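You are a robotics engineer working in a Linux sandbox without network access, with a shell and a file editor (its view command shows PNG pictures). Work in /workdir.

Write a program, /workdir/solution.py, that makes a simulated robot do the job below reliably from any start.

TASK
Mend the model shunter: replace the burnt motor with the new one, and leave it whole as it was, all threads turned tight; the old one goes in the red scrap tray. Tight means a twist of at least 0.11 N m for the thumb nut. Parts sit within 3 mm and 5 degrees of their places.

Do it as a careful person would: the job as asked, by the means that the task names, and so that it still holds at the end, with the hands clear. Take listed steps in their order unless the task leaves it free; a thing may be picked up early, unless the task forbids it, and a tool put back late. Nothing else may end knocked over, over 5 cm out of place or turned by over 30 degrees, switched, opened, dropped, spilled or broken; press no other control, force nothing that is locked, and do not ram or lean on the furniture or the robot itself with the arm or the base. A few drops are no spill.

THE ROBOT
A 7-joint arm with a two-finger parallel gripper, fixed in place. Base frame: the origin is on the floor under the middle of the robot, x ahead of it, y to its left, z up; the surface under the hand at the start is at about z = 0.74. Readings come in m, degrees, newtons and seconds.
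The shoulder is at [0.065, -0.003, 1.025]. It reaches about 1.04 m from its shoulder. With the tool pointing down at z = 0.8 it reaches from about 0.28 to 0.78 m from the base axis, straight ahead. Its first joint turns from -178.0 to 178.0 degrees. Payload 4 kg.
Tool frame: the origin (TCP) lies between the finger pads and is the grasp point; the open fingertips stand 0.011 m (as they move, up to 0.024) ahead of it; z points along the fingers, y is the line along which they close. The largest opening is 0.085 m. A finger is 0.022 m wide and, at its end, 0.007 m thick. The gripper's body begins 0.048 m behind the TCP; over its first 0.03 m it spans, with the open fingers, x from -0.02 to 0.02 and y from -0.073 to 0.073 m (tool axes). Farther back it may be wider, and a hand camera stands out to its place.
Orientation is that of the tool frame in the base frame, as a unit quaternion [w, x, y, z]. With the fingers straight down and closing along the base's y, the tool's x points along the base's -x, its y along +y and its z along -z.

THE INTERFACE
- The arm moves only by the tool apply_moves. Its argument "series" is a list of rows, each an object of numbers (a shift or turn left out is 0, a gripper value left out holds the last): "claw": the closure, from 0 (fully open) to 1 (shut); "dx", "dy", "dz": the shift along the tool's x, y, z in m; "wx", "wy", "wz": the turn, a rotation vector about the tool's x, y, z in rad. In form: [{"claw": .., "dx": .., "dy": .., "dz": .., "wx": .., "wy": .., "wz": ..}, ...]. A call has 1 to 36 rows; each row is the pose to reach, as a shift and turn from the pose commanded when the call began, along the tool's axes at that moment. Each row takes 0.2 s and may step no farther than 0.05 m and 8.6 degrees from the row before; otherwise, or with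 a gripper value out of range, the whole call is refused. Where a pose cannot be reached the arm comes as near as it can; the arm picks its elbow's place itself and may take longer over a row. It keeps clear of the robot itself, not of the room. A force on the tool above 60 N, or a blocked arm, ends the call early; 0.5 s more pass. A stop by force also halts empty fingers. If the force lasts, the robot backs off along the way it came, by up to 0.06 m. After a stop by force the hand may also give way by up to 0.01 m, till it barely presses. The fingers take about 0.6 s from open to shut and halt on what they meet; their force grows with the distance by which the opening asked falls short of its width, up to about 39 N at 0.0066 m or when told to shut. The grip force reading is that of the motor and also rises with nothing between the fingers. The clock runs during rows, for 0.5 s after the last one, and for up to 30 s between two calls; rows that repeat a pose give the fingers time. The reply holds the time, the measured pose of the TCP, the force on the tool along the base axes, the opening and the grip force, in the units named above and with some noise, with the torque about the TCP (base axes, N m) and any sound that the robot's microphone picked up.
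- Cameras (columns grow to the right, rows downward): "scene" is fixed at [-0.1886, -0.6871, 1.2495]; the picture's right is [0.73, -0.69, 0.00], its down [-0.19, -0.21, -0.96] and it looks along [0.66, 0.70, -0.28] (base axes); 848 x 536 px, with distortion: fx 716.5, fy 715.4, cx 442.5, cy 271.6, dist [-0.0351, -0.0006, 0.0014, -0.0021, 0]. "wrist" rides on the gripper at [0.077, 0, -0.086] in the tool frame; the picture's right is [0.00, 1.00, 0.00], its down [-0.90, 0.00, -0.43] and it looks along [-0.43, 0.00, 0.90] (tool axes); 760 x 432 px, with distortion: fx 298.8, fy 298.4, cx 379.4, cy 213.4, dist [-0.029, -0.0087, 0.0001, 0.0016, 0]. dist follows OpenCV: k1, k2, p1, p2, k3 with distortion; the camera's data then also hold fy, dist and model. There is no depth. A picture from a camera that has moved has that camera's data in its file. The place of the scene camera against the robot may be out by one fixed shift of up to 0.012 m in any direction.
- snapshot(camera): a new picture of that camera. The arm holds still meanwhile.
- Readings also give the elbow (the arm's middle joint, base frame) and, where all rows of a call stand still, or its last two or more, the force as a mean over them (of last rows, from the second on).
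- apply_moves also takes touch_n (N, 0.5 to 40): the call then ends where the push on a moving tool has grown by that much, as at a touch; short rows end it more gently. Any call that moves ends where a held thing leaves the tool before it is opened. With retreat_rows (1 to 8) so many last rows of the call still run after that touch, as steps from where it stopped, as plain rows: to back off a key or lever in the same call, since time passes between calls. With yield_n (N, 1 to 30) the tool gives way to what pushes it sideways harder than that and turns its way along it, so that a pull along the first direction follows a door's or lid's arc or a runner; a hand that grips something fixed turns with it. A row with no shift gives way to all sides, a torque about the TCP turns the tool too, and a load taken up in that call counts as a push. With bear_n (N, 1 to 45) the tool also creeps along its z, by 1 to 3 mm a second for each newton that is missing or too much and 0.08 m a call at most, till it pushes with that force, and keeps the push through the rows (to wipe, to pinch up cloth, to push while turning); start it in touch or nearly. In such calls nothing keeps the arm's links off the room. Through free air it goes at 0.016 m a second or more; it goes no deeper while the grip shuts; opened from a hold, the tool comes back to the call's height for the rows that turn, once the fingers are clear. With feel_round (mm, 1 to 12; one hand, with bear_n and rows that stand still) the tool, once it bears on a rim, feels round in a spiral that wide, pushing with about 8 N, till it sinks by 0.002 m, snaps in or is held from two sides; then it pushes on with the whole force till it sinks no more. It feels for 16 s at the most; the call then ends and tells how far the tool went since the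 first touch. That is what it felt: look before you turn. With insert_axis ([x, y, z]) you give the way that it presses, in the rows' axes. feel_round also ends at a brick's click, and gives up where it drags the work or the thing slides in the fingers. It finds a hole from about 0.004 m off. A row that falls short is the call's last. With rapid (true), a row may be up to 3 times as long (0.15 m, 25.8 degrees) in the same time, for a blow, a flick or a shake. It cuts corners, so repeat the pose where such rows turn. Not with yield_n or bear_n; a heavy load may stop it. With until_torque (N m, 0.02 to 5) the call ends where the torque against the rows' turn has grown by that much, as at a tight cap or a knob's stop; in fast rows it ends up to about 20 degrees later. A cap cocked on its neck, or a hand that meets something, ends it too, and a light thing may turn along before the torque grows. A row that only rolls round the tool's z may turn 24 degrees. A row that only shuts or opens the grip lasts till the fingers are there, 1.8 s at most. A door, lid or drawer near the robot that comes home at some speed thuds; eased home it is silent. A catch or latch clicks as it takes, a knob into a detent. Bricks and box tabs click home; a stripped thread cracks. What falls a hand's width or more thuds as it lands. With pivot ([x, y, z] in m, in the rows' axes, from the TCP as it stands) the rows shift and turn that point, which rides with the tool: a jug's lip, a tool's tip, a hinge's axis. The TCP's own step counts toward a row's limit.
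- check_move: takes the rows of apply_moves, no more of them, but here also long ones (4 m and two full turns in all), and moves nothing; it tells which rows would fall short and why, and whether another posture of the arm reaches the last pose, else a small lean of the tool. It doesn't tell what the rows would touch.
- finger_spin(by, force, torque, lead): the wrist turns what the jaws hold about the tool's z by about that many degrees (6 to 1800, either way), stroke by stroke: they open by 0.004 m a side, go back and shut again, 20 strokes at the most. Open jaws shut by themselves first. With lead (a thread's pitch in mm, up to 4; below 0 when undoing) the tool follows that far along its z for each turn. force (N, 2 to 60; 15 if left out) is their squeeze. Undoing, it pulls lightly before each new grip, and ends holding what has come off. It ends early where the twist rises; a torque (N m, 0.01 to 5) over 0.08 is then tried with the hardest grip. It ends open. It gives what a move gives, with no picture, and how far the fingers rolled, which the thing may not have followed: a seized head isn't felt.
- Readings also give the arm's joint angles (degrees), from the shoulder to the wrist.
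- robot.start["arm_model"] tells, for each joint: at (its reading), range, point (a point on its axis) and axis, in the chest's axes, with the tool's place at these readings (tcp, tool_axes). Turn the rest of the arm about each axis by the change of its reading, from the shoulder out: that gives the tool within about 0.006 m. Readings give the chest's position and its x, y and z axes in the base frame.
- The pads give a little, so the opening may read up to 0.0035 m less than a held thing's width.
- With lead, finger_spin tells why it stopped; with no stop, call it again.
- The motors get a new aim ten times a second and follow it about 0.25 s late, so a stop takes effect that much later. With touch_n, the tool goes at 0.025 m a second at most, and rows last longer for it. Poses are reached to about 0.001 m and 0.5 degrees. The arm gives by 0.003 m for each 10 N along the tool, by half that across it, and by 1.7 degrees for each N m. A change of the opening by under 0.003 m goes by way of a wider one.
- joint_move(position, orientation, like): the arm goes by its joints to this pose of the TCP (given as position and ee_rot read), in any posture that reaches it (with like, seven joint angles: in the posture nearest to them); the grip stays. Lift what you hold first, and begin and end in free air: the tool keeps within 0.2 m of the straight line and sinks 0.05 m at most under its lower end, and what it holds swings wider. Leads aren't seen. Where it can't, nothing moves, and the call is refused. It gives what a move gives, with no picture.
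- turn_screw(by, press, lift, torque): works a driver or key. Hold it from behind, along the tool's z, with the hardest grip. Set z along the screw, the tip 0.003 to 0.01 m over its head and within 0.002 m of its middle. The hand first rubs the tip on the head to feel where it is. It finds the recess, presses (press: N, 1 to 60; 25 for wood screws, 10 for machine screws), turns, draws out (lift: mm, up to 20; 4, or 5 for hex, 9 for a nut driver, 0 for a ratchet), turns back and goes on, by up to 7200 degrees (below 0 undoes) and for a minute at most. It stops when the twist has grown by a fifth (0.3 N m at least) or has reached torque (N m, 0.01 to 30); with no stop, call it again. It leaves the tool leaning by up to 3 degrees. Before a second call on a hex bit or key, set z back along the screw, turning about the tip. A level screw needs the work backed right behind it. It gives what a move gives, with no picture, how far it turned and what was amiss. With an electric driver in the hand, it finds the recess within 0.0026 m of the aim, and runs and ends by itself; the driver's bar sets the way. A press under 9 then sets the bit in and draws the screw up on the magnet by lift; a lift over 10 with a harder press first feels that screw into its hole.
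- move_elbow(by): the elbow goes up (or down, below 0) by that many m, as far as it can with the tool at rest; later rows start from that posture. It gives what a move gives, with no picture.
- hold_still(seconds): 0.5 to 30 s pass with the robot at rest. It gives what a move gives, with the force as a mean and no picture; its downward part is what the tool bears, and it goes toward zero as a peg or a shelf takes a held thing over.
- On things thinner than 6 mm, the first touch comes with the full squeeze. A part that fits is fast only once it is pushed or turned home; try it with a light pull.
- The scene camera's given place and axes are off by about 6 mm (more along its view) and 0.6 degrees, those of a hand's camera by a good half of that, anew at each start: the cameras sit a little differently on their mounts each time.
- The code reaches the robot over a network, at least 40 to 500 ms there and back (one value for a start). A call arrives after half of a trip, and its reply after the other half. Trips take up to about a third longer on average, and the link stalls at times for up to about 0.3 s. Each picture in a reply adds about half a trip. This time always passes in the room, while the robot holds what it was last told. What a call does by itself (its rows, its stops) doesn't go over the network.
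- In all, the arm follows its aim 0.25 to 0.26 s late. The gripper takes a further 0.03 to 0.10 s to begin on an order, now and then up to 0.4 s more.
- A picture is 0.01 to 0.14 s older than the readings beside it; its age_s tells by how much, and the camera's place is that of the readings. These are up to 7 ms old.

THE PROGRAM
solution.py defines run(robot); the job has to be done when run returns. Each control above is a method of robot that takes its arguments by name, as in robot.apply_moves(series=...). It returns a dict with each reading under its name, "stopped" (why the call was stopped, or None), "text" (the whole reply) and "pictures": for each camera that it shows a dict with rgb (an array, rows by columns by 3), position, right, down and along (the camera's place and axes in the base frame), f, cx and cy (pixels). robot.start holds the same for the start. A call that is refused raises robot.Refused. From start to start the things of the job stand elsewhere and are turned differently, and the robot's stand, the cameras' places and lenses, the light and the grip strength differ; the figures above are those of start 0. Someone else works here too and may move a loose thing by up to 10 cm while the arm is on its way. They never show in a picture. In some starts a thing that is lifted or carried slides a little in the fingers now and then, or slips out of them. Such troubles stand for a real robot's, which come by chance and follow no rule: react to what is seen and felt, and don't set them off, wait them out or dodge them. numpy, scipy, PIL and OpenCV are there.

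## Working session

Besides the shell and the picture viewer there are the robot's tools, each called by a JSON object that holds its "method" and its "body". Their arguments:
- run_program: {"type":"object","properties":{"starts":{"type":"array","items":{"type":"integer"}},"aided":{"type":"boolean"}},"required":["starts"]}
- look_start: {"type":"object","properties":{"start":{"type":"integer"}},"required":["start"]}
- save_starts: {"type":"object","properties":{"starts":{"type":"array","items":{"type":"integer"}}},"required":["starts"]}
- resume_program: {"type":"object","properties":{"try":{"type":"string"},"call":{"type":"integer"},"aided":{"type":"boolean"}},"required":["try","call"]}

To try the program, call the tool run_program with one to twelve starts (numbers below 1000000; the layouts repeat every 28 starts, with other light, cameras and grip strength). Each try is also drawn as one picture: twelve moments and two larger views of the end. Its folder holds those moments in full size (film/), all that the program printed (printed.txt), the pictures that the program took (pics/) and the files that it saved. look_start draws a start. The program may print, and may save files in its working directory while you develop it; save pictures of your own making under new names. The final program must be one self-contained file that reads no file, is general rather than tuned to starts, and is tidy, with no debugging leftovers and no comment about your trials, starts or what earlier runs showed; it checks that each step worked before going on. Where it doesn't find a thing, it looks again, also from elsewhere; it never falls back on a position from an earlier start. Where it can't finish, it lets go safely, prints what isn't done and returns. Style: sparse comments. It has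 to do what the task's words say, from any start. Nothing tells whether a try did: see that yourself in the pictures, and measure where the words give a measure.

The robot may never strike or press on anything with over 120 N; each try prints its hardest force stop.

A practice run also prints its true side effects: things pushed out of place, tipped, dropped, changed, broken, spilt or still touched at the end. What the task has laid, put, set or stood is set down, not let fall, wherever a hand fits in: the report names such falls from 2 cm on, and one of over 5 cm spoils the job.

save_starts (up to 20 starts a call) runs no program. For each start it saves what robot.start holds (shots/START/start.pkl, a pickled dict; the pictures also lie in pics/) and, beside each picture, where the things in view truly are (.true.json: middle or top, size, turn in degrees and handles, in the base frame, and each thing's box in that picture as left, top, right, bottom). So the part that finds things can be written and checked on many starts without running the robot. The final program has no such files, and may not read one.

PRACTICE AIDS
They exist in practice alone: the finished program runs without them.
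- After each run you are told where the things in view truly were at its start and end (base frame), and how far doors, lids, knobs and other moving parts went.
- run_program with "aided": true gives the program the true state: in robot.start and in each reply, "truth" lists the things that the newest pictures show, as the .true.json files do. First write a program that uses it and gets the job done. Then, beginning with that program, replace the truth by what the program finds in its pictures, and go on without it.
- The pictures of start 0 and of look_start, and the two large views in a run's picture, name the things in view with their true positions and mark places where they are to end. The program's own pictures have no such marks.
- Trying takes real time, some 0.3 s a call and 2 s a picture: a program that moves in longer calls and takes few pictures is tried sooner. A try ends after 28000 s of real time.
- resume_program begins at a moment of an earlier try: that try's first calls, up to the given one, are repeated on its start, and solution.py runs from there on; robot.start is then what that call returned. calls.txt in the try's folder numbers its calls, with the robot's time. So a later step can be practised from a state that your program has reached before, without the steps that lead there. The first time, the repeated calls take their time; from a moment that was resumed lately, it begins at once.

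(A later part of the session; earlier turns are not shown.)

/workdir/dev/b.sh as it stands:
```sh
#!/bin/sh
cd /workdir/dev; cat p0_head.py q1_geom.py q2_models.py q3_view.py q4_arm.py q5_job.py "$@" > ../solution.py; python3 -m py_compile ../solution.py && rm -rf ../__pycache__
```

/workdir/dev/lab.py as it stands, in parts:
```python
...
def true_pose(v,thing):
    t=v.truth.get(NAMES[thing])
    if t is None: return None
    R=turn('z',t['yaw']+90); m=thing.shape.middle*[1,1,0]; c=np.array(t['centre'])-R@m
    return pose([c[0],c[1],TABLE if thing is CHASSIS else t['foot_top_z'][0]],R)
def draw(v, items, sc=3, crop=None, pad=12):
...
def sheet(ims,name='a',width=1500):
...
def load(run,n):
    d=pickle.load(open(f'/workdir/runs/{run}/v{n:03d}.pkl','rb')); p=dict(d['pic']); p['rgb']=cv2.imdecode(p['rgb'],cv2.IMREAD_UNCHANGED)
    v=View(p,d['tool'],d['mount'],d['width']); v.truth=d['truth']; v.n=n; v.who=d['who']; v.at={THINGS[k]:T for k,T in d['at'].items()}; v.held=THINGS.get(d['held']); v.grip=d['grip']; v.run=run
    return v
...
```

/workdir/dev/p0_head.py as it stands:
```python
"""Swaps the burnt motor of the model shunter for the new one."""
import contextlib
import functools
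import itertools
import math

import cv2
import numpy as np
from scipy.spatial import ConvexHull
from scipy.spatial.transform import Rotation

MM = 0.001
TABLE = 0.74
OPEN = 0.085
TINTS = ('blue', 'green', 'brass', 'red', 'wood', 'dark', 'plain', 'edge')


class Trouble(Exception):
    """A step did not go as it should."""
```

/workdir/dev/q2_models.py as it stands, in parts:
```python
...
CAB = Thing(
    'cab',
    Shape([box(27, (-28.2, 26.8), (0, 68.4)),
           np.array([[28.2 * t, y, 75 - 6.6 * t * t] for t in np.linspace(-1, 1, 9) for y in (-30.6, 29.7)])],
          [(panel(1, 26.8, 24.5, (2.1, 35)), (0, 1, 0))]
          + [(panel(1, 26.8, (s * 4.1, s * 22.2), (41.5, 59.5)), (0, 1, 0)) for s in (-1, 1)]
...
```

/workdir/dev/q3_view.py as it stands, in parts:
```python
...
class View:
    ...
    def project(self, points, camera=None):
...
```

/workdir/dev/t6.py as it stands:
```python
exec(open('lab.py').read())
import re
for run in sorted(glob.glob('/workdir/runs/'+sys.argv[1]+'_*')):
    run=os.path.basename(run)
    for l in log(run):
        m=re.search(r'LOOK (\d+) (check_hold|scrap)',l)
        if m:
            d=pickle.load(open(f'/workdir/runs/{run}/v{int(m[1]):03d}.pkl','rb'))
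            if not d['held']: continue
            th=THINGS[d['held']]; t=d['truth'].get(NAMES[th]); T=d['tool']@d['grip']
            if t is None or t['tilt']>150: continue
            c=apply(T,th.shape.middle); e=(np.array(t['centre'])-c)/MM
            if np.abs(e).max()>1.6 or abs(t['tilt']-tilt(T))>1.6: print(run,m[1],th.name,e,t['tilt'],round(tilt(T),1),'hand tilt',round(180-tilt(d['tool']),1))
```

```bash
cd /workdir/dev; python3 t6.py 012; python3 t6.py 013; cd ../runs; sed -n '690,716p' 013_start3/log.txt | cut -c1-190; echo; sed -n '392,410p' 013_start26/log.txt | cut -c1-190
```

```text
012_start0 46 ballast weight [0.   0.44 0.01] 5 0.3 hand tilt 0.0
012_start0 50 ballast weight [0.04 0.05 0.17] 5 0.2 hand tilt 0.2
012_start0 54 ballast weight [-0.43  0.32  1.1 ] 5 0.2 hand tilt 0.1
012_start0 58 ballast weight [0.2  1.06 0.36] 5 0.3 hand tilt 0.0
012_start0 62 ballast weight [-0.24 -0.04  0.27] 5 0.4 hand tilt 0.5
012_start0 66 ballast weight [-0.23  1.44  1.82] 4 0.2 hand tilt 0.2
012_start0 70 ballast weight [0.5  0.72 1.09] 6 0.0 hand tilt 0.2
012_start0 74 ballast weight [0.19 0.3  0.46] 6 0.2 hand tilt 0.3
012_start0 78 ballast weight [-0.24  0.34  0.66] 5 0.3 hand tilt 0.2
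012_start13 46 ballast weight [-0.29  1.05  1.63] 6 0.5 hand tilt 0.3
012_start13 50 ballast weight [0.2  0.95 1.32] 5 0.4 hand tilt 0.3
012_start13 54 ballast weight [0.23 1.44 0.89] 6 0.3 hand tilt 0.1
012_start13 58 ballast weight [0.03 0.98 1.54] 4 0.3 hand tilt 0.5
012_start13 78 new motor [0.24 0.77 1.22] 6 0.3 hand tilt 0.5
012_start13 83 new motor [-0.6  -1.45 -0.07] 6 0.4 hand tilt 5.9
012_start13 87 new motor [0.12 0.62 4.12] 10 0.1 hand tilt 0.1
012_start13 92 new motor [-0.58 -1.66  0.17] 7 0.3 hand tilt 7.5
012_start13 97 new motor [-0.58 -0.03  0.25] 5 0.2 hand tilt 5.1
012_start13 102 new motor [-0.51 -0.56 -0.44] 6 0.3 hand tilt 5.6
012_start13 107 new motor [-0.18 -1.07 -0.05] 6 0.2 hand tilt 5.6
012_start13 112 new motor [-0.18 -1.17  0.51] 4 0.3 hand tilt 3.4
012_start13 117 new motor [-0.48 -1.02 -0.65] 6 0.2 hand tilt 6.0
012_start13 122 new motor [-0.24 -1.34 -0.27] 4 0.1 hand tilt 3.4
012_start15 42 ballast weight [ 0.25  0.58 -2.3 ] 0 0.3 hand tilt 0.5
012_start15 48 circuit board [ 0.2  -0.06  0.2 ] 2 0.2 hand tilt 0.0
012_start15 62 new motor [-0.2   0.03  0.15] 6 0.4 hand tilt 4.8
012_start15 63 new motor [ 0.03  1.3  -1.6 ] 6 0.2 hand tilt 7.9
012_start15 68 new motor [-0.86  0.28  2.16] 3 0.2 hand tilt 3.6
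012_start15 73 new motor [0.05 0.63 2.46] 3 0.4 hand tilt 3.6
012_start15 78 new motor [-0.27 -1.15  0.28] 6 0.3 hand tilt 5.7
012_start15 85 new motor [ 0.03 -1.24 -1.24] 3 0.1 hand tilt 3.5
012_start15 90 new motor [ 0.12 -0.91 -0.25] 6 0.2 hand tilt 5.6
012_start25 56 new motor [-0.2  -0.72  1.79] 4 0.2 hand tilt 0.3
012_start25 61 new motor [-0.47 -1.03  0.15] 4 0.2 hand tilt 3.7
012_start25 66 new motor [-0.56 -1.57  0.26] 3 0.4 hand tilt 3.3
012_start25 71 new motor [-0.6  -1.44 -0.17] 3 0.1 hand tilt 3.5
012_start25 76 new motor [-0.46 -1.2  -0.12] 5 0.4 hand tilt 5.5
012_start25 81 new motor [-0.83 -1.21  0.  ] 5 0.3 hand tilt 5.8
012_start25 86 new motor [-0.7  -0.34  2.9 ] 2 0.1 hand tilt 1.2
012_start25 91 new motor [-0.51 -1.23  0.04] 4 0.2 hand tilt 3.5
012_start25 96 new motor [-0.05 -1.26 -0.28] 3 0.2 hand tilt 3.4
012_start25 101 new motor [-0.24 -1.56  0.16] 3 0.2 hand tilt 2.9
012_start3 46 ballast weight [-0.6  -0.06 -0.48] 6 0.0 hand tilt 0.2
012_start3 66 new motor [-0.08 -2.07  2.08] 4 0.5 hand tilt 0.5
012_start3 71 new motor [-0.57 -0.24  1.32] 4 0.3 hand tilt 4.5
012_start3 76 new motor [ 0.12 -1.62  0.03] 3 0.3 hand tilt 3.8
012_start3 81 new motor [-0.18 -0.82 -0.45] 5 0.3 hand tilt 5.4
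012_start3 86 new motor [ 0.02 -0.94  0.36] 7 0.1 hand tilt 7.4
012_start3 90 new motor [-0.23 -0.11  2.19] 6 0.1 hand tilt 0.2
012_start3 95 new motor [ 0.34 -1.74 -0.15] 3 0.4 hand tilt 3.1
012_start3 100 new motor [-0.36  0.48  2.95] 1 0.2 hand tilt 1.5
012_start3 105 new motor [-0.62 -1.46 -0.2 ] 3 0.2 hand tilt 3.2
012_start3 110 new motor [-0.32 -1.29  0.7 ] 3 0.1 hand tilt 3.5
012_start7 42 ballast weight [0.2  1.62 1.15] 5 0.2 hand tilt 0.3
012_start7 46 ballast weight [-0.46  1.    2.39] 6 0.1 hand tilt 0.1
012_start7 66 new motor [0.04 2.39 4.21] 5 0.2 hand tilt 0.4
012_start7 71 new motor [-0.14 -1.5   0.16] 3 0.1 hand tilt 3.0
012_start7 76 new motor [ 0.21 -1.7   0.09] 3 0.1 hand tilt 2.8
012_start7 81 new motor [-0.07 -1.15  0.21] 5 0.3 hand tilt 5.3
012_start7 86 new motor [-0.35 -1.06  0.37] 5 0.5 hand tilt 5.4
012_start7 91 new motor [ 0.12 -0.68  0.8 ] 5 0.0 hand tilt 5.3
012_start7 107 ballast weight [0.07 0.89 0.72] 5 0.1 hand tilt 0.1
012_start7 111 ballast weight [-0.5   0.83  0.87] 7 0.2 hand tilt 0.2
012_start7 115 ballast weight [-0.57  0.27  0.83] 6 0.2 hand tilt 0.2
012_start7 119 ballast weight [-0.47  0.38  1.17] 6 0.4 hand tilt 0.4
012_start7 123 ballast weight [0.13 0.66 0.9 ] 6 0.1 hand tilt 0.3
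012_start7 127 ballast weight [0.27 1.07 1.91] 5 0.3 hand tilt 0.1
012_start7 131 ballast weight [-0.2   1.4   1.07] 5 0.3 hand tilt 0.2
012_start7 135 ballast weight [-0.6   1.27  0.79] 6 0.0 hand tilt 0.2
012_start7 139 ballast weight [-0.33 -0.33  1.42] 5 0.3 hand tilt 0.4
012_start7 143 ballast weight [0.27 0.9  1.69] 5 0.2 hand tilt 0.1
013_start0 62 new motor [0.06 0.63 0.8 ] 7 0.3 hand tilt 0.3
013_start15 78 new motor [ 0.04  0.14 -0.59] 5 0.2 hand tilt 5.4
013_start26 22 cab [ 0.46  0.17 -2.69] 0 0.4 hand tilt 0.4
013_start26 40 ballast weight [ 0.36  0.35 -3.4 ] 1 0.2 hand tilt 0.3
013_start3 62 new motor [ 0.39 -0.28  2.3 ] 5 0.4 hand tilt 0.3
013_start3 67 new motor [ 0.09 -0.33 -2.6 ] 1 0.2 hand tilt 0.3
013_start3 133 thumb nut [-0.23 -3.57 -2.1 ] 42 0.3 hand tilt 0.1
013_start6 24 cab [ 0.37  0.78 -2.41] 0 0.1 hand tilt 0.1
013_start6 64 new motor [-0.2  -0.14  2.08] 3 0.1 hand tilt 1.1
013_start6 110 thumb nut [-0.23  0.04  1.7 ] 0 0.1 hand tilt 0.1
 855.5 #451 LOOK 74 look_twice<inspect<bring
 858.0 #452 go<travel<look_twice [468.2, -61.9, 875.2] h90.5 t0.2 F [-0.31, -0.42, 0.2] T [-0.02, -0.01, 0.0] w84.9 g0.1 j3=-4 j7=97 
 859.4 #453 rest<look<look_twice [468.3, -61.8, 875.1] h90.5 t0.2 F [-0.07, 0.11, -0.24] T [0.0, 0.0, -0.02] w84.9 g0.0 j3=-4 j7=97 
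 859.4 #454 LOOK 75 look_twice<inspect<bring
 859.4 #454    match belief<refine<inspect [74, 75] circuit board [498.9, -29.8, 740.0] h0.4 t0.0 ERR [-0.1, 0.0, 0.0] 0.4 truetilt 0 [0.75 0.95]
 859.4 #454    match belief<refine<inspect [74, 75] circuit board [498.9, -29.8, 740.0] h0.4 t0.0 ERR [-0.1, 0.0, 0.0] 0.4 truetilt 0 [0.75 0.95]
 859.4 #454    match belief<refine<inspect [74, 75] circuit board [498.9, -29.8, 740.0] h0.4 t0.0 ERR [-0.1, 0.0, 0.0] 0.4 truetilt 0 [0.75 0.95]
 859.4 #454 SEEN table circuit board [498.9, -29.8, 740.0] h0.4 t0.0 ERR [-0.1, 0.0, 0.0] 0.4 truetilt 0 | chassis [704.8, 79.6, 740.0] h0.3 t0.0 ERR [-0.2, -0.4, 0.0] 0.3 truetilt 0 | off s
 859.4 #454 >> take circuit board
 859.4 #454 >> reach_for circuit board
 862.9 #455 go<travel<reach_for [499.8, -27.8, 876.6] h90.5 t0.4 F [0.37, 0.15, 0.12] T [0.0, 0.02, -0.01] w84.9 g0.0 j3=-4 j7=92 
 864.6 #456 go<reach_for<take [500.1, -28.0, 784.3] h90.4 t0.2 F [0.4, -0.3, -0.5] T [-0.02, -0.01, 0.04] w48.2 g0.0 j3=-4 j7=90 
 866.6 #457 feel<reach_for<take [497.4, -29.7, 764.9] h90.4 t0.2 F [0.0, 0.5, -0.1] T [-0.01, 0.02, 0.01] w48.2 g0.1 j3=-3 j7=90 
 868.0 #458 rest<look<reach_for [497.7, -29.7, 765.3] h90.4 t0.2 F [0.09, -0.14, -0.12] T [0.01, 0.0, -0.01] w48.2 g0.1 j3=-3 j7=90 
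 868.0 #459 LOOK 76 reach_for<take<bring
 868.0 #459    match belief<reach_for<take [76] circuit board [499.4, -29.9, 740.0] h0.5 t0.0 ERR [0.4, -0.1, 0.0] 0.5 truetilt 0 [0.7  0.93]
 870.0 #460 go<settle<reach_for [500.0, -30.8, 765.3] h90.4 t0.2 F [-0.2, 0.0, -0.2] T [-0.04, -0.03, 0.03] w48.2 g0.0 j3=-3 j7=90 
 871.1 #461 go<settle<reach_for [498.8, -31.4, 764.3] h90.4 t0.2 F [0.2, 0.1, -0.5] T [-0.01, 0.03, 0.02] w48.2 g0.1 j3=-3 j7=90 
 872.2 #462 go<settle<reach_for [498.9, -30.0, 764.1] h90.4 t0.2 F [0.1, -0.5, -0.3] T [-0.02, 0.0, 0.01] w48.2 g0.0 j3=-3 j7=90 
 874.0 #463 grip<close_on<take [498.9, -29.8, 764.4] h90.5 t0.3 F [0.14, -0.22, 0.14] T [-0.02, -0.03, 0.01] w29.9 g25.9 j3=-4 j7=91 
 874.0 #463 >> draw_out
 876.1 #464 feel<draw_out<take [500.5, -29.9, 777.9] h90.5 t0.3 F [0.0, -0.3, -0.3] T [0.02, -0.01, 0.0] w29.9 g25.3 j3=-4 j7=91 
 877.5 #465 rest<draw_out<take [500.3, -29.9, 777.7] h90.5 t0.3 F [0.07, 0.07, -0.24] T [0.0, 0.01, 0.01] w29.9 g26.2 j3=-4 j7=91 
 877.5 #465 >> install
 881.6 #466 go<travel<install [692.6, 50.0, 878.1] h90.5 t0.4 F [0.2, -1.0, 0.9] T [0.0, -0.02, -0.02] w0.0 g20.9 j3=-4 j7=85 stopped in row 16: the held thing left the tool; the commanded p
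 881.6 #466 ** TROUBLE in install the arm was stopped: stopped in row 16: the held thing left the tool; the commanded pose is now the measured one
 881.6 #466 >> recover

 424.9 #262    match belief<inspect<bring [43, 44] circuit board [703.8, -45.4, 812.0] h0.3 t0.0 ERR [-0.2, 0.4, -0.0] 0.3 truetilt 0 [0.74 0.95]
 424.9 #262 SEEN seat circuit board [703.8, -45.4, 812.0] h0.3 t0.0 ERR [-0.2, 0.4, -0.0] 0.3 truetilt 0 | chassis [704.4, -20.1, 740.0] h0.2 t0.0 ERR [-0.6, -0.1, 0.0] 0.2 truetilt 0 | off 
 424.9 #262 >> take circuit board
 424.9 #262 >> reach_for circuit board
 427.7 #263 go<travel<reach_for [702.6, -45.1, 877.5] h90.3 t0.0 F [-0.12, 0.05, -0.12] T [-0.01, -0.02, -0.01] w85.1 g0.1 j3=-5 j7=92 
 428.7 #264 go<reach_for<take [702.7, -45.6, 856.9] h90.3 t0.0 F [0.0, 0.5, -0.3] T [-0.01, -0.05, -0.02] w48.1 g0.0 j3=-5 j7=92 
 430.4 #265 feel<reach_for<take [704.0, -45.8, 836.7] h90.3 t0.0 F [0.5, 0.0, 0.4] T [0.0, 0.04, 0.0] w48.1 g0.1 j3=-5 j7=92 
 431.5 #266 rest<look<reach_for [704.1, -45.7, 837.2] h90.3 t0.0 F [0.04, 0.04, -0.1] T [0.0, 0.03, 0.02] w48.1 g0.0 j3=-5 j7=92 
 431.5 #267 LOOK 45 reach_for<take<bring
 431.5 #267    match belief<reach_for<take [45] circuit board [704.0, -45.5, 812.0] h0.4 t0.0 ERR [0.0, 0.3, -0.0] 0.4 truetilt 0 [0.72 0.96]
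 433.5 #268 grip<close_on<take [704.0, -45.7, 837.1] h90.3 t0.1 F [0.05, -0.24, 0.16] T [-0.01, 0.0, -0.05] w30.0 g20.7 j3=-5 j7=92 
 433.5 #268 >> draw_out
 437.6 #269 feel<draw_out<take [704.1, -45.7, 869.8] h90.3 t0.1 F [0.1, 0.2, 0.5] T [-0.04, 0.01, 0.02] w30.0 g20.7 j3=-5 j7=92 
 438.7 #270 rest<draw_out<take [704.1, -45.9, 869.7] h90.3 t0.1 F [0.02, -0.1, -0.14] T [0.03, -0.03, -0.01] w30.0 g20.5 j3=-5 j7=92 
 438.7 #270 >> park
 442.4 #271 go<travel<park [504.6, -99.2, 875.0] h90.3 t0.2 F [0.3, 0.0, 0.1] T [-0.03, 0.01, 0.0] w0.0 g16.7 j3=-8 j7=99 stopped in row 13: the held thing left the tool; the commanded pose 
 442.4 #271 ** heard thud
 442.4 #271 ** TROUBLE in park the arm was stopped: stopped in row 13: the held thing left the tool; the commanded pose is now the measured one
 442.4 #271 >> recover
```

```bash
cd /workdir/runs; sed -n '350,368p' 013_start19/log.txt | cut -c1-190; echo; sed -n '785,806p' 013_start3/log.txt | cut -c1-190; echo; sed -n '718,735p' 013_start26/log.txt | cut -c1-190; python3 - <<'E'
import pickle
d=pickle.load(open('/workdir/runs/013_start3/v060.pkl','rb'))
for k,t in d['truth'].items(): print(t)
E
```

```text
 410.9 #237 >> take ballast weight
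 410.9 #237 >> reach_for ballast weight
 413.5 #238 go<travel<reach_for [705.3, 29.5, 876.1] h90.2 t0.0 F [0.19, 0.02, -0.29] T [0.0, 0.0, -0.01] w85.0 g0.0 j3=-5 j7=85 
 414.9 #239 go<reach_for<take [706.2, 29.8, 859.9] h90.2 t0.0 F [-0.1, -1.1, -0.4] T [-0.02, 0.0, -0.02] w46.5 g0.2 j3=-5 j7=85 
 416.5 #240 feel<reach_for<take [706.2, 30.4, 842.4] h90.2 t0.0 F [0.2, 1.0, 0.4] T [-0.01, -0.01, 0.0] w46.5 g0.0 j3=-5 j7=85 
 417.8 #241 rest<look<reach_for [706.3, 30.4, 843.1] h90.2 t0.0 F [0.03, 0.02, 0.24] T [0.01, 0.02, -0.01] w46.5 g0.0 j3=-5 j7=85 
 417.8 #242 LOOK 41 reach_for<take<bring
 417.8 #242    match belief<reach_for<take [41] ballast weight [705.7, 29.7, 817.0] h-0.0 t0.0 ERR [-0.3, -0.3, 0.0] -0.0 truetilt 0 [0.88 0.65]
 419.1 #243 go<settle<reach_for [706.2, 30.4, 842.9] h90.2 t0.0 F [-1.0, 0.0, 0.1] T [0.01, 0.01, -0.02] w46.5 g0.1 j3=-5 j7=85 
 420.0 #244 go<settle<reach_for [706.3, 30.4, 843.0] h90.2 t0.0 F [0.9, 0.1, 0.0] T [0.01, 0.01, 0.01] w46.5 g0.0 j3=-5 j7=85 
 420.9 #245 go<settle<reach_for [705.8, 29.4, 842.9] h89.6 t0.0 F [-0.7, -0.2, -0.5] T [-0.01, 0.02, 0.03] w46.5 g0.1 j3=-5 j7=85 
 421.9 #246 grip<close_on<take [705.9, 29.5, 843.0] h89.7 t0.0 F [-0.08, 0.33, -0.1] T [-0.03, 0.0, 0.0] w28.1 g21.0 j3=-5 j7=85 
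 421.9 #246 >> draw_out
 425.4 #247 feel<draw_out<take [706.3, 29.6, 871.4] h89.7 t0.0 F [-0.3, 0.2, -0.6] T [0.0, 0.01, 0.03] w28.1 g20.6 j3=-6 j7=85 
 426.5 #248 rest<draw_out<take [706.2, 29.6, 870.9] h89.7 t0.0 F [-0.04, -0.01, -0.84] T [-0.01, 0.02, 0.02] w28.1 g20.6 j3=-6 j7=85 
 426.5 #248 >> park
 429.7 #249 go<travel<park [575.7, -102.4, 876.7] h89.6 t0.0 F [-0.6, -0.7, 0.0] T [0.0, 0.01, 0.0] w0.0 g17.2 j3=-6 j7=98 stopped in row 12: the held thing left the tool; the commanded pose
 429.7 #249 ** TROUBLE in park the arm was stopped: stopped in row 12: the held thing left the tool; the commanded pose is now the measured one
 429.7 #249 >> recover

 942.3 #506 >> take circuit board
 942.3 #506 >> reach_for circuit board
 945.4 #507 go<travel<reach_for [606.2, 46.1, 877.0] h101.3 t0.2 F [0.01, 0.08, -0.09] T [0.0, 0.01, -0.01] w85.4 g0.1 j3=-7 j7=92 
 947.2 #508 go<reach_for<take [604.8, 44.8, 789.8] h100.9 t0.1 F [-0.1, 0.2, 0.0] T [-0.05, 0.02, 0.03] w48.5 g0.1 j3=-7 j7=91 
 949.3 #509 feel<reach_for<take [603.9, 45.7, 768.3] h100.9 t0.1 F [-0.8, -0.4, -0.3] T [-0.02, -0.03, 0.01] w48.5 g0.1 j3=-7 j7=91 
 950.7 #510 rest<look<reach_for [604.2, 45.7, 768.8] h100.9 t0.1 F [-0.18, 0.11, 0.01] T [-0.01, -0.02, -0.01] w48.5 g0.2 j3=-7 j7=91 
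 950.7 #511 LOOK 86 reach_for<take<bring
 950.7 #511    match belief<reach_for<take [86] circuit board [604.8, 44.9, 745.3] h11.3 t0.0 ERR [0.8, -0.3, 6.3] 0.3 truetilt 179 [0.51 0.64]
 952.6 #512 go<settle<reach_for [605.5, 45.5, 768.7] h101.2 t0.1 F [0.0, 0.7, 0.6] T [-0.03, 0.01, -0.02] w48.5 g0.0 j3=-7 j7=91 
 953.7 #513 go<settle<reach_for [604.7, 44.7, 769.9] h101.2 t0.2 F [0.3, 0.6, -0.6] T [0.0, 0.0, 0.01] w48.5 g0.1 j3=-7 j7=91 
 955.2 #514 grip<close_on<take [604.4, 45.1, 769.5] h101.3 t0.3 F [0.02, 0.28, -0.08] T [-0.01, 0.03, -0.05] w30.0 g26.0 j3=-7 j7=91 
 955.2 #514 >> draw_out
 957.4 #515 feel<draw_out<take [603.3, 44.7, 781.6] h101.3 t0.3 F [0.3, 0.6, 0.3] T [0.01, 0.0, -0.04] w30.0 g25.9 j3=-7 j7=91 
 958.8 #516 rest<draw_out<take [603.4, 44.7, 781.2] h101.3 t0.4 F [-0.18, -0.13, -0.24] T [-0.01, 0.01, 0.06] w30.0 g25.5 j3=-7 j7=91 
 958.8 #516 >> park
 963.0 #517 go<travel<park [499.7, -29.1, 875.4] h90.4 t0.7 F [-0.29, 0.06, 0.17] T [0.03, 0.01, -0.05] w0.0 g21.0 j3=-5 j7=91  heard: thud
 963.0 #517 ** heard thud
 963.0 #517 >> check_hold
 964.4 #518 rest<look<check_hold [499.7, -29.1, 875.4] h90.4 t0.6 F [0.24, -0.05, 0.19] T [0.0, -0.02, 0.04] w0.0 g21.5 j3=-5 j7=91 
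 964.4 #519 LOOK 87 check_hold<park<bring
 964.4 #519 ** TROUBLE in check_hold the circuit board slipped out
 964.4 #519 ** TROUBLE in park the circuit board slipped out

 684.0 #469    match belief<refine<inspect [84, 85] circuit board [499.3, -101.7, 746.5] h-0.1 t0.0 ERR [0.3, 0.1, 7.5] -0.1 truetilt 179 [0.53 0.68]
 684.0 #469 SEEN astray circuit board [499.3, -101.8, 746.5] h-0.1 t0.0 ERR [0.3, 0.0, 7.5] -0.1 truetilt 179 | chassis [704.4, -20.1, 740.0] h0.2 t0.0 ERR [-0.6, -0.1, 0.0] 0.2 truetilt 0 |
 684.0 #469 >> take circuit board
 684.0 #469 >> reach_for circuit board
 686.9 #470 go<travel<reach_for [500.2, -101.3, 877.4] h89.8 t0.1 F [-0.1, -0.01, -0.29] T [0.0, 0.0, 0.04] w85.3 g0.1 j3=-13 j7=95 
 688.3 #471 go<reach_for<take [498.2, -100.4, 791.1] h89.8 t0.2 F [-0.9, 0.9, -1.0] T [-0.02, -0.02, 0.0] w48.1 g0.1 j3=-10 j7=94 
 689.9 #472 feel<reach_for<take [499.6, -101.3, 771.6] h89.8 t0.2 F [0.4, -0.1, -0.4] T [0.02, 0.0, 0.0] w48.1 g0.0 j3=-9 j7=93 
 691.1 #473 rest<look<reach_for [499.8, -101.4, 771.6] h89.8 t0.1 F [0.09, 0.01, 0.02] T [0.02, 0.02, 0.06] w48.1 g0.1 j3=-9 j7=93 
 691.1 #474 LOOK 86 reach_for<take<bring
 691.1 #474    match belief<reach_for<take [86] circuit board [499.7, -101.7, 746.5] h0.4 t0.0 ERR [0.7, 0.1, 7.5] 0.4 truetilt 179 [0.44 0.63]
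 693.1 #475 grip<close_on<take [499.8, -101.4, 771.5] h89.8 t0.2 F [0.16, 0.07, -0.16] T [0.03, -0.01, -0.01] w30.0 g21.2 j3=-9 j7=93 
 693.1 #475 >> draw_out
 694.9 #476 feel<draw_out<take [500.7, -101.2, 783.7] h89.8 t0.1 F [-0.8, -0.7, 0.4] T [-0.01, 0.02, 0.0] w30.0 g20.2 j3=-10 j7=94 
 696.0 #477 rest<draw_out<take [500.8, -101.2, 783.5] h89.8 t0.2 F [0.14, -0.18, -0.47] T [0.02, -0.05, -0.02] w30.0 g20.4 j3=-10 j7=94 
 696.0 #477 >> park
 698.6 #478 go<travel<park [499.6, -103.0, 878.7] h89.8 t0.1 F [0.1, 0.1, 0.5] T [0.01, 0.03, -0.01] w0.0 g17.4 j3=-13 j7=96 stopped in row 6: the held thing left the tool; the commanded pos
 698.6 #478 ** TROUBLE in park the arm was stopped: stopped in row 6: the held thing left the tool; the commanded pose is now the measured one
 698.6 #478 >> recover
{'name': 'new motor', 'centre': [0.68, -0.102, 0.75], 'size': [0.062, 0.02, 0.02], 'yaw': -10.0, 'tilt': 0, 'foot_top_z': [0.74, 0.76]}
{'name': 'circuit board', 'centre': [0.499, -0.03, 0.746], 'size': [0.107, 0.03, 0.012], 'yaw': -90.0, 'tilt': 0, 'foot_top_z': [0.74, 0.752]}
{'name': 'ballast weight', 'centre': [0.571, -0.08, 0.745], 'size': [0.06, 0.028, 0.011], 'yaw': -89.0, 'tilt': 0, 'foot_top_z': [0.74, 0.751]}
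{'name': 'long bonnet', 'centre': [0.479, 0.151, 0.772], 'size': [0.13, 0.04, 0.064], 'yaw': -90.0, 'tilt': 0, 'foot_top_z': [0.74, 0.803]}
{'name': 'shunter cab', 'centre': [0.511, 0.316, 0.777], 'size': [0.068, 0.056, 0.074], 'yaw': -90.0, 'tilt': 0, 'foot_top_z': [0.74, 0.814]}
{'name': 'red scrap tray', 'top': [0.79, 0.397, 0.744], 'size': [0.12, 0.09], 'yaw': -110.0}
{'name': 'spares board', 'centre': [0.737, -0.205, 0.743], 'size': [0.11, 0.11, 0.006], 'yaw': -72.0, 'tilt': 0, 'foot_top_z': [0.74, 0.746]}
{'name': 'shunter chassis', 'centre': [0.705, 0.08, 0.798], 'size': [0.221, 0.056, 0.08], 'yaw': -90.0, 'tilt': 0, 'foot_top_z': [0.758, 0.838]}
{'name': 'service cradle', 'centre': [0.705, 0.08, 0.762], 'size': [0.28, 0.11, 0.044], 'yaw': -90.0, 'tilt': 0, 'foot_top_z': [0.74, 0.784]}
{'name': 'shunter leaflet', 'centre': [0.941, 0.037, 0.873], 'size': [0.42, 0.193, 0.265], 'yaw': -93.0, 'tilt': 0, 'foot_top_z': [0.74, 1.005]}
```

```bash
cd /workdir/dev; cat > t7.py <<'E'
exec(open('lab.py').read())
ims=[]
for run,n in (('013_start2',1),('013_start2',2),('013_start12',1),('013_start15',19)):
    v=load(run,n); ims.append(v.rgb[::-1,::-1,::-1].astype(np.uint8)); print(v.who)
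sheet(ims,width=1530)
E
python3 t7.py; grep -n 'match.* cab ' ../runs/013_start15/log.txt | cut -c1-170 | head -30
```

```text
look_twice<hunt<calibrate
look_twice<hunt<calibrate
look_twice<hunt<calibrate
look_twice<hunt<mend
22:  31.0 #15    match calibrate<mend<run [3, 4] cab [657.6, -32.3, 792.0] h179.9 t0.0 ERR [2.6, -127.7, 0.0] 179.9 truetilt 0 [0.13 0.06]
24:  31.0 #15    match calibrate<mend<run [3, 4] cab [657.7, 97.7, 792.0] h-0.1 t0.0 ERR [2.7, 2.3, 0.0] -0.1 truetilt 0 [0.4  0.54]
121: 149.6 #83    match belief<refine<inspect [21, 22] cab [655.0, 95.5, 792.6] h0.2 t0.0 ERR [0.0, 0.1, 0.6] 0.2 truetilt 0 [0.59 0.66]
122: 149.6 #83    match belief<refine<inspect [21, 22] cab [655.0, 95.5, 792.6] h0.2 t0.0 ERR [0.0, 0.1, 0.6] 0.2 truetilt 0 [0.59 0.66]
123: 149.6 #83    match belief<refine<inspect [21, 22] cab [654.9, 95.7, 793.1] h0.2 t0.0 ERR [-0.1, 0.3, 1.1] 0.2 truetilt 0 [0.6  0.68]
124: 149.6 #83    match belief<inspect<bring [21, 22] cab [654.9, 95.1, 792.0] h0.2 t0.0 ERR [-0.1, -0.3, -0.0] 0.2 truetilt 0 [0.56 0.66]
133: 158.8 #88    match belief<reach_for<take [23] cab [655.1, 95.4, 792.0] h0.4 t0.0 ERR [0.1, -0.0, -0.0] 0.4 truetilt 0 [0.66 0.31]
146: 171.9 #96    match belief<check_hold<park [24] cab [460.5, 288.5, 864.3] h0.0 t0.4 ERR [-0.5, 0.1, -0.7] 0.0 truetilt 0 [0.39 0.3 ]
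163: 188.4 #109    match belief<refine<inspect [25, 26] cab [460.3, 290.6, 740.0] h0.2 t0.0 ERR [0.3, -0.8, 0.0] 0.2 truetilt 0 [0.49 0.32]
164: 188.4 #109    match belief<refine<inspect [25, 26] cab [460.3, 290.6, 740.0] h0.2 t0.0 ERR [0.3, -0.8, 0.0] 0.2 truetilt 0 [0.49 0.32]
165: 188.4 #109    match belief<refine<inspect [25, 26] cab [460.3, 290.6, 740.0] h0.2 t0.0 ERR [0.3, -0.8, 0.0] 0.2 truetilt 0 [0.49 0.32]
166: 188.4 #109    match belief<refine<search [25, 26] cab [460.3, 290.6, 740.0] h0.2 t0.0 ERR [0.3, -0.8, 0.0] 0.2 truetilt 0 [0.49 0.32]
174: 199.6 #115    match belief<refine<search [27, 28] cab [459.7, 290.1, 740.0] h0.1 t0.0 ERR [-0.3, -1.3, 0.0] 0.1 truetilt 0 [0.53 0.55]
175: 199.6 #115    match belief<refine<search [27, 28] cab [459.7, 290.1, 740.0] h0.1 t0.0 ERR [-0.3, -1.3, 0.0] 0.1 truetilt 0 [0.53 0.55]
176: 199.6 #115    match belief<refine<search [27, 28] cab [459.7, 289.2, 740.0] h-179.9 t0.0 ERR [-0.3, -2.2, 0.0] -179.9 truetilt 0 [0.53 0.47]
184: 220.6 #121    match belief<refine<inspect [29, 30] cab [460.2, 290.6, 740.0] h0.2 t0.0 ERR [0.2, -0.8, 0.0] 0.2 truetilt 0 [0.5  0.37]
185: 220.6 #121    match belief<refine<inspect [29, 30] cab [460.2, 290.6, 740.0] h0.2 t0.0 ERR [0.2, -0.8, 0.0] 0.2 truetilt 0 [0.5  0.37]
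186: 220.6 #121    match belief<refine<inspect [29, 30] cab [460.2, 290.6, 740.0] h0.2 t0.0 ERR [0.2, -0.8, 0.0] 0.2 truetilt 0 [0.5  0.37]
187: 220.6 #121    match belief<refine<search [29, 30] cab [460.2, 290.6, 740.0] h0.2 t0.0 ERR [0.2, -0.8, 0.0] 0.2 truetilt 0 [0.5  0.37]
195: 230.6 #127    match belief<refine<search [31, 32] cab [459.8, 290.2, 740.0] h0.0 t0.0 ERR [-0.2, -1.2, 0.0] 0.0 truetilt 0 [0.51 0.56]
196: 230.6 #127    match belief<refine<search [31, 32] cab [459.8, 289.3, 740.0] h-180.0 t0.0 ERR [-0.2, -2.1, 0.0] -180.0 truetilt 0 [0.51 0.47]
204: 249.6 #133    match belief<refine<inspect [33, 34] cab [460.3, 290.7, 740.0] h0.2 t0.0 ERR [0.3, -0.7, 0.0] 0.2 truetilt 0 [0.5 0.3]
205: 249.6 #133    match belief<refine<inspect [33, 34] cab [460.4, 290.7, 740.0] h0.2 t0.0 ERR [0.4, -0.7, 0.0] 0.2 truetilt 0 [0.51 0.3 ]
206: 249.6 #133    match belief<refine<inspect [33, 34] cab [460.4, 290.7, 740.0] h0.2 t0.0 ERR [0.4, -0.7, 0.0] 0.2 truetilt 0 [0.51 0.3 ]
207: 249.6 #133    match belief<refine<search [33, 34] cab [460.4, 290.7, 740.0] h0.2 t0.0 ERR [0.4, -0.7, 0.0] 0.2 truetilt 0 [0.51 0.3 ]
215: 259.9 #139    match belief<refine<search [35, 36] cab [459.4, 290.1, 740.0] h0.2 t0.0 ERR [-0.6, -1.3, 0.0] 0.2 truetilt 0 [0.53 0.56]
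216: 259.9 #139    match belief<refine<search [35, 36] cab [459.4, 290.1, 740.0] h0.2 t0.0 ERR [-0.6, -1.3, 0.0] 0.2 truetilt 0 [0.53 0.56]
217: 259.9 #139    match belief<refine<search [35, 36] cab [459.4, 289.2, 740.0] h-179.8 t0.0 ERR [-0.6, -2.2, 0.0] -179.8 truetilt 0 [0.53 0.48]
225: 277.0 #145    match belief<refine<inspect [37, 38] cab [460.6, 290.7, 740.0] h0.5 t0.0 ERR [0.6, -0.7, 0.0] 0.5 truetilt 0 [0.49 0.38]
226: 277.0 #145    match belief<refine<inspect [37, 38] cab [460.6, 290.7, 740.0] h0.4 t0.0 ERR [0.6, -0.7, 0.0] 0.4 truetilt 0 [0.49 0.38]
```

View /workdir/v/a.png

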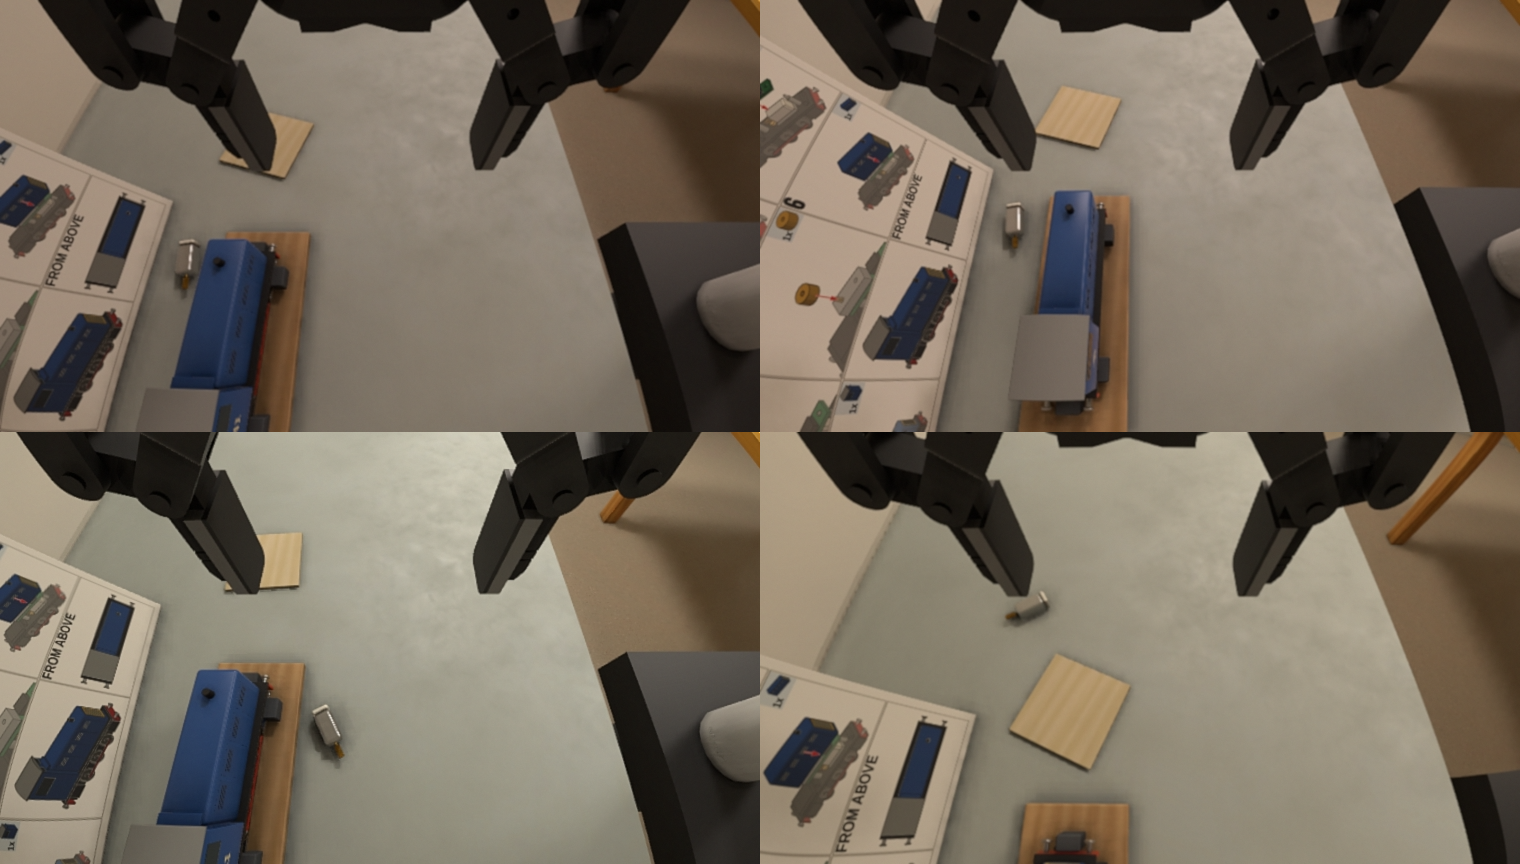

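```bash
cd /workdir/dev; cat > t7.py <<'E'
exec(open('lab.py').read())
ims=[]
for run,n in (('013_start15',25),('013_start15',26),('013_start15',23),('013_start15',24)):
    v=load(run,n); T=true_pose(v,CAB); T=v.at[CAB]
    ims.append(draw(v,[(CAB.shape,T)],sc=2,pad=25))
sheet(ims,width=1530)
E
python3 t7.py
```

```text
(no output)
```

View /workdir/v/a.png

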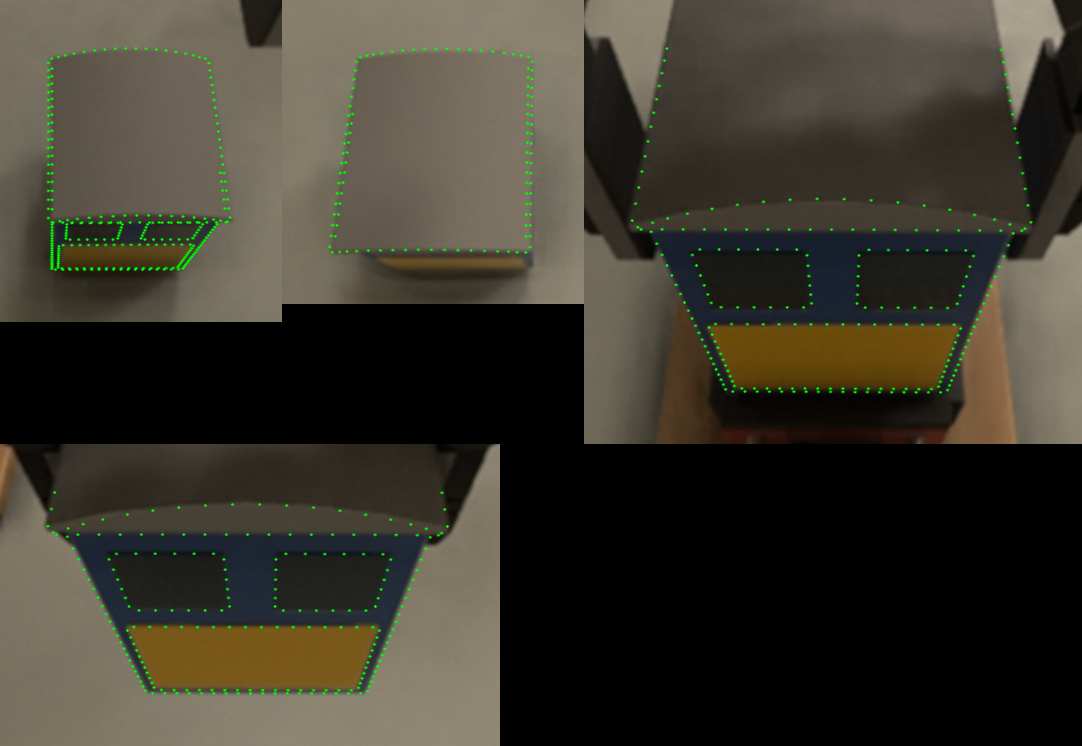

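```bash
cd /workdir/dev; cat > t7.py <<'E'
exec(open('lab.py').read())
def crop(v,c,r=0.07,sc=3):
    p=v.project(np.array([c]))[0]; R=int(r*v.focal[0]/np.linalg.norm(v.eye-c))
    x,y=p.astype(int); im=v.rgb[max(0,y-R):y+R,max(0,x-R):x+R,::-1].astype(np.uint8)[::-1,::-1]
    return cv2.resize(im,None,fx=370/(2*R),fy=370/(2*R),interpolation=cv2.INTER_CUBIC)
ims=[]
for run,n,name in (('013_start26',84,'circuit board'),('013_start26',86,'circuit board'),('013_start3',75,'circuit board'),('013_start3',77,'circuit board'),('013_start19',42,'ballast weight'),('013_start19',43,'ballast weight'),('013_start3',66,'new motor'),('013_start3',64,'new motor')):
    v=load(run,n); t=v.truth[name]; print(run,n,t); ims.append(crop(v,np.array(t['centre']),0.07 if 'board' in name else 0.045))
sheet(ims,width=1530)
E
python3 t7.py
```

```text
013_start26 84 {'name': 'circuit board', 'centre': [0.499, -0.102, 0.746], 'size': [0.107, 0.03, 0.012], 'yaw': -90.0, 'tilt': 179, 'foot_top_z': [0.739, 0.753]}
013_start26 86 {'name': 'circuit board', 'centre': [0.499, -0.102, 0.746], 'size': [0.107, 0.03, 0.012], 'yaw': -90.0, 'tilt': 179, 'foot_top_z': [0.739, 0.753]}
013_start3 75 {'name': 'circuit board', 'centre': [0.499, -0.03, 0.746], 'size': [0.107, 0.03, 0.012], 'yaw': -90.0, 'tilt': 0, 'foot_top_z': [0.74, 0.752]}
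013_start3 77 {'name': 'circuit board', 'centre': [0.634, 0.046, 0.747], 'size': [0.107, 0.03, 0.012], 'yaw': -88.0, 'tilt': 165, 'foot_top_z': [0.734, 0.76]}
013_start19 42 {'name': 'ballast weight', 'centre': [0.565, -0.017, 0.766], 'size': [0.06, 0.028, 0.011], 'yaw': -90.0, 'tilt': 90, 'foot_top_z': [0.752, 0.78]}
013_start19 43 {'name': 'ballast weight', 'centre': [0.565, -0.017, 0.766], 'size': [0.06, 0.028, 0.011], 'yaw': -90.0, 'tilt': 90, 'foot_top_z': [0.752, 0.78]}
013_start3 66 {'name': 'new motor', 'centre': [0.705, 0.053, 0.861], 'size': [0.062, 0.02, 0.02], 'yaw': -89.0, 'tilt': 0, 'foot_top_z': [0.851, 0.871]}
013_start3 64 {'name': 'new motor', 'centre': [0.569, 0.098, 0.75], 'size': [0.062, 0.02, 0.02], 'yaw': -90.0, 'tilt': 0, 'foot_top_z': [0.74, 0.76]}
```

View /workdir/v/a.png

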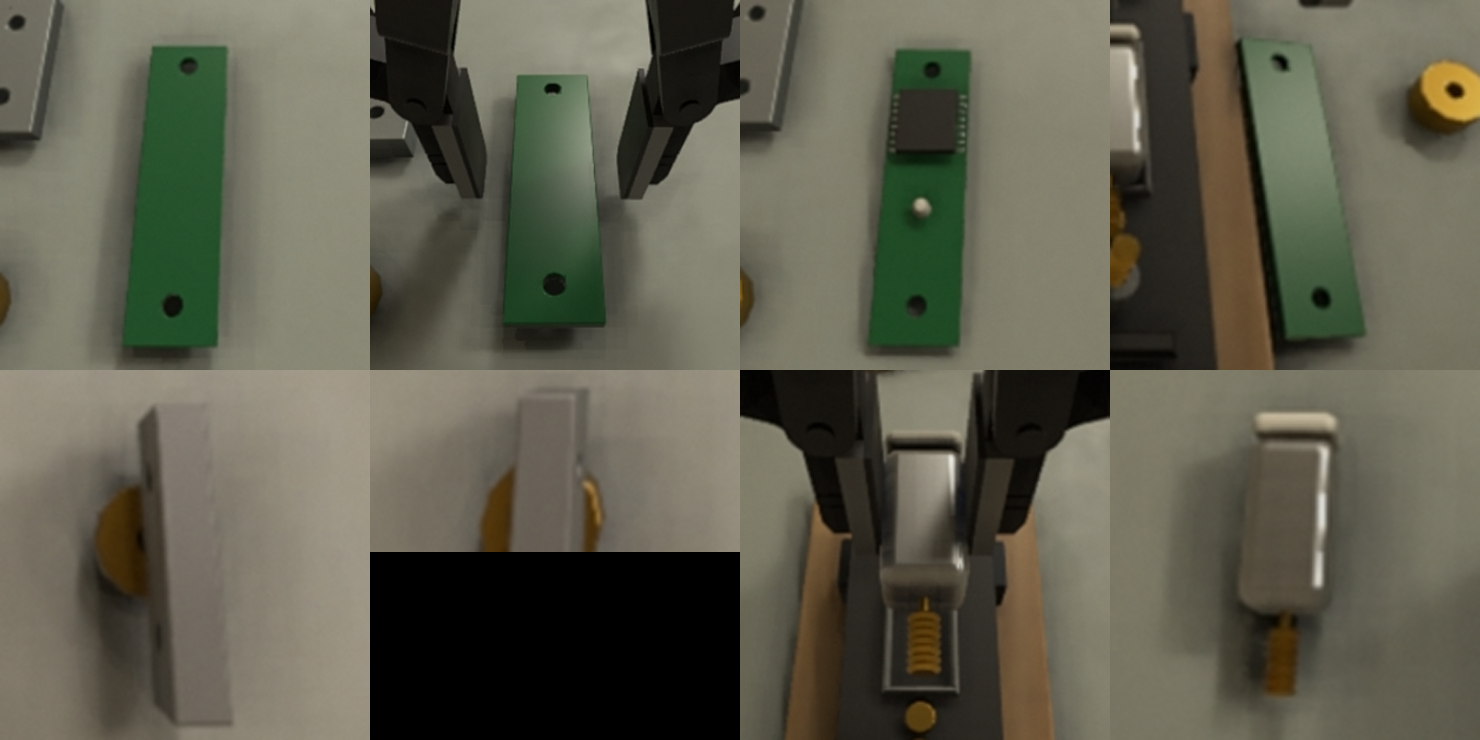

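```bash
cd /workdir/dev; mkdir -p bak1; cp q*.py dbg.py bak1/; ./b.sh dbg.py
```

```text
(no output)
```

{"method": "run_program", "body": {"starts": [25,0,7], "aided": true}}

```text
start 25: the program ran to its end; ended at 947 s after 602 calls; force stops 0; side effects: none; picture: runs/017_start25/film.png
truly, at the start (base frame, m): new motor middle [0.559, -0.111, 0.75], turned -6.0 degrees; long bonnet middle [0.655, 0.051, 0.824], turned -90.0 degrees; shunter cab middle [0.655, 0.141, 0.829], turned -90.0 degrees; red scrap tray top [0.743, 0.383, 0.744], turned -92.0 degrees; shunter chassis middle [0.655, 0.08, 0.798], turned -90.0 degrees; service cradle middle [0.655, 0.08, 0.762], turned -90.0 degrees; spares board middle [0.68, -0.209, 0.743], turned -108.0 degrees
truly, at the end (base frame, m): long bonnet middle [0.655, 0.052, 0.824], turned -90.0 degrees; shunter cab middle [0.656, 0.141, 0.829], turned -90.0 degrees; burnt motor middle [0.734, 0.381, 0.754], turned -151.0 degrees; red scrap tray top [0.743, 0.383, 0.744], turned -92.0 degrees; shunter chassis middle [0.656, 0.08, 0.798], turned -90.0 degrees; service cradle middle [0.655, 0.08, 0.762], turned -90.0 degrees; spares board middle [0.68, -0.209, 0.743], turned -108.0 degrees; shunter leaflet middle [0.892, 0.042, 0.873], turned -95.0 degrees
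The shunter is mended.
143 heard pop
641 TROUBLE in reach_for the ballast weight has moved
840 TIGHTEN True -0.15 [-0.02 -0.02 -0.06] True
930 heard snap
time 946.5 real 802 looks 101

start 0: the program ran to its end; ended at 1183 s after 794 calls; force stops 0; side effects: none; picture: runs/017_start0/film.png
truly, at the start (base frame, m): new motor middle [0.631, -0.103, 0.756], turned 124.0 degrees; long bonnet middle [0.655, 0.101, 0.824], turned -90.0 degrees; shunter cab middle [0.655, 0.191, 0.829], turned -90.0 degrees; red scrap tray top [0.695, 0.392, 0.744], turned -76.0 degrees
truly, at the end (base frame, m): long bonnet middle [0.656, 0.1, 0.824], turned -90.0 degrees; shunter cab middle [0.656, 0.19, 0.829], turned -90.0 degrees; burnt motor middle [0.687, 0.388, 0.754], turned -149.0 degrees; red scrap tray top [0.695, 0.392, 0.744], turned -76.0 degrees; shunter chassis middle [0.656, 0.13, 0.798], turned -90.0 degrees; service cradle middle [0.656, 0.13, 0.762], turned -90.0 degrees; spares board middle [0.657, -0.174, 0.743], turned -111.0 degrees
The shunter is mended.
179 heard pop
185 TROUBLE in check_hold the cab slid in the fingers
874 TIGHTEN True -0.07 [ 0.08 -0.01 -0.22] True
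961 TROUBLE in check_hold the cab slid in the fingers
966 TROUBLE in check_hold the cab slid in the fingers
1002 TROUBLE in check_hold the cab slid in the fingers
1040 TROUBLE in check_hold the cab slid in the fingers
1045 TROUBLE in check_hold the cab slid in the fingers
1080 TROUBLE in check_hold the cab slid in the fingers
1084 TROUBLE in check_hold the cab slid in the fingers
1120 TROUBLE in check_hold the cab slid in the fingers
1124 TROUBLE in check_hold the cab slid in the fingers
1169 heard snap
time 1183.3 real 1015 looks 127

start 7: the program ran to its end; ended at 908 s after 605 calls; force stops 0; side effects: none; picture: runs/017_start7/film.png
truly, at the start (base frame, m): new motor middle [0.693, -0.178, 0.756], turned -68.0 degrees; long bonnet middle [0.705, 0.051, 0.824], turned -90.0 degrees; shunter cab middle [0.705, 0.141, 0.829], turned -90.0 degrees; red scrap tray top [0.734, 0.313, 0.744], turned -101.0 degrees; shunter chassis middle [0.705, 0.08, 0.798], turned -90.0 degrees; service cradle middle [0.705, 0.08, 0.762], turned -90.0 degrees
truly, at the end (base frame, m): long bonnet middle [0.705, 0.051, 0.824], turned -90.0 degrees; shunter cab middle [0.705, 0.14, 0.829], turned -90.0 degrees; burnt motor middle [0.725, 0.312, 0.754], turned -155.0 degrees; shunter chassis middle [0.705, 0.08, 0.798], turned -90.0 degrees; service cradle middle [0.705, 0.08, 0.762], turned -90.0 degrees; spares board middle [0.749, -0.208, 0.743], turned -85.0 degrees
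The shunter is mended.
125 heard pop
799 TIGHTEN True -0.05 [ 0.01  0.02 -0.13] True
891 heard snap
time 908.0 real 777 looks 94
```

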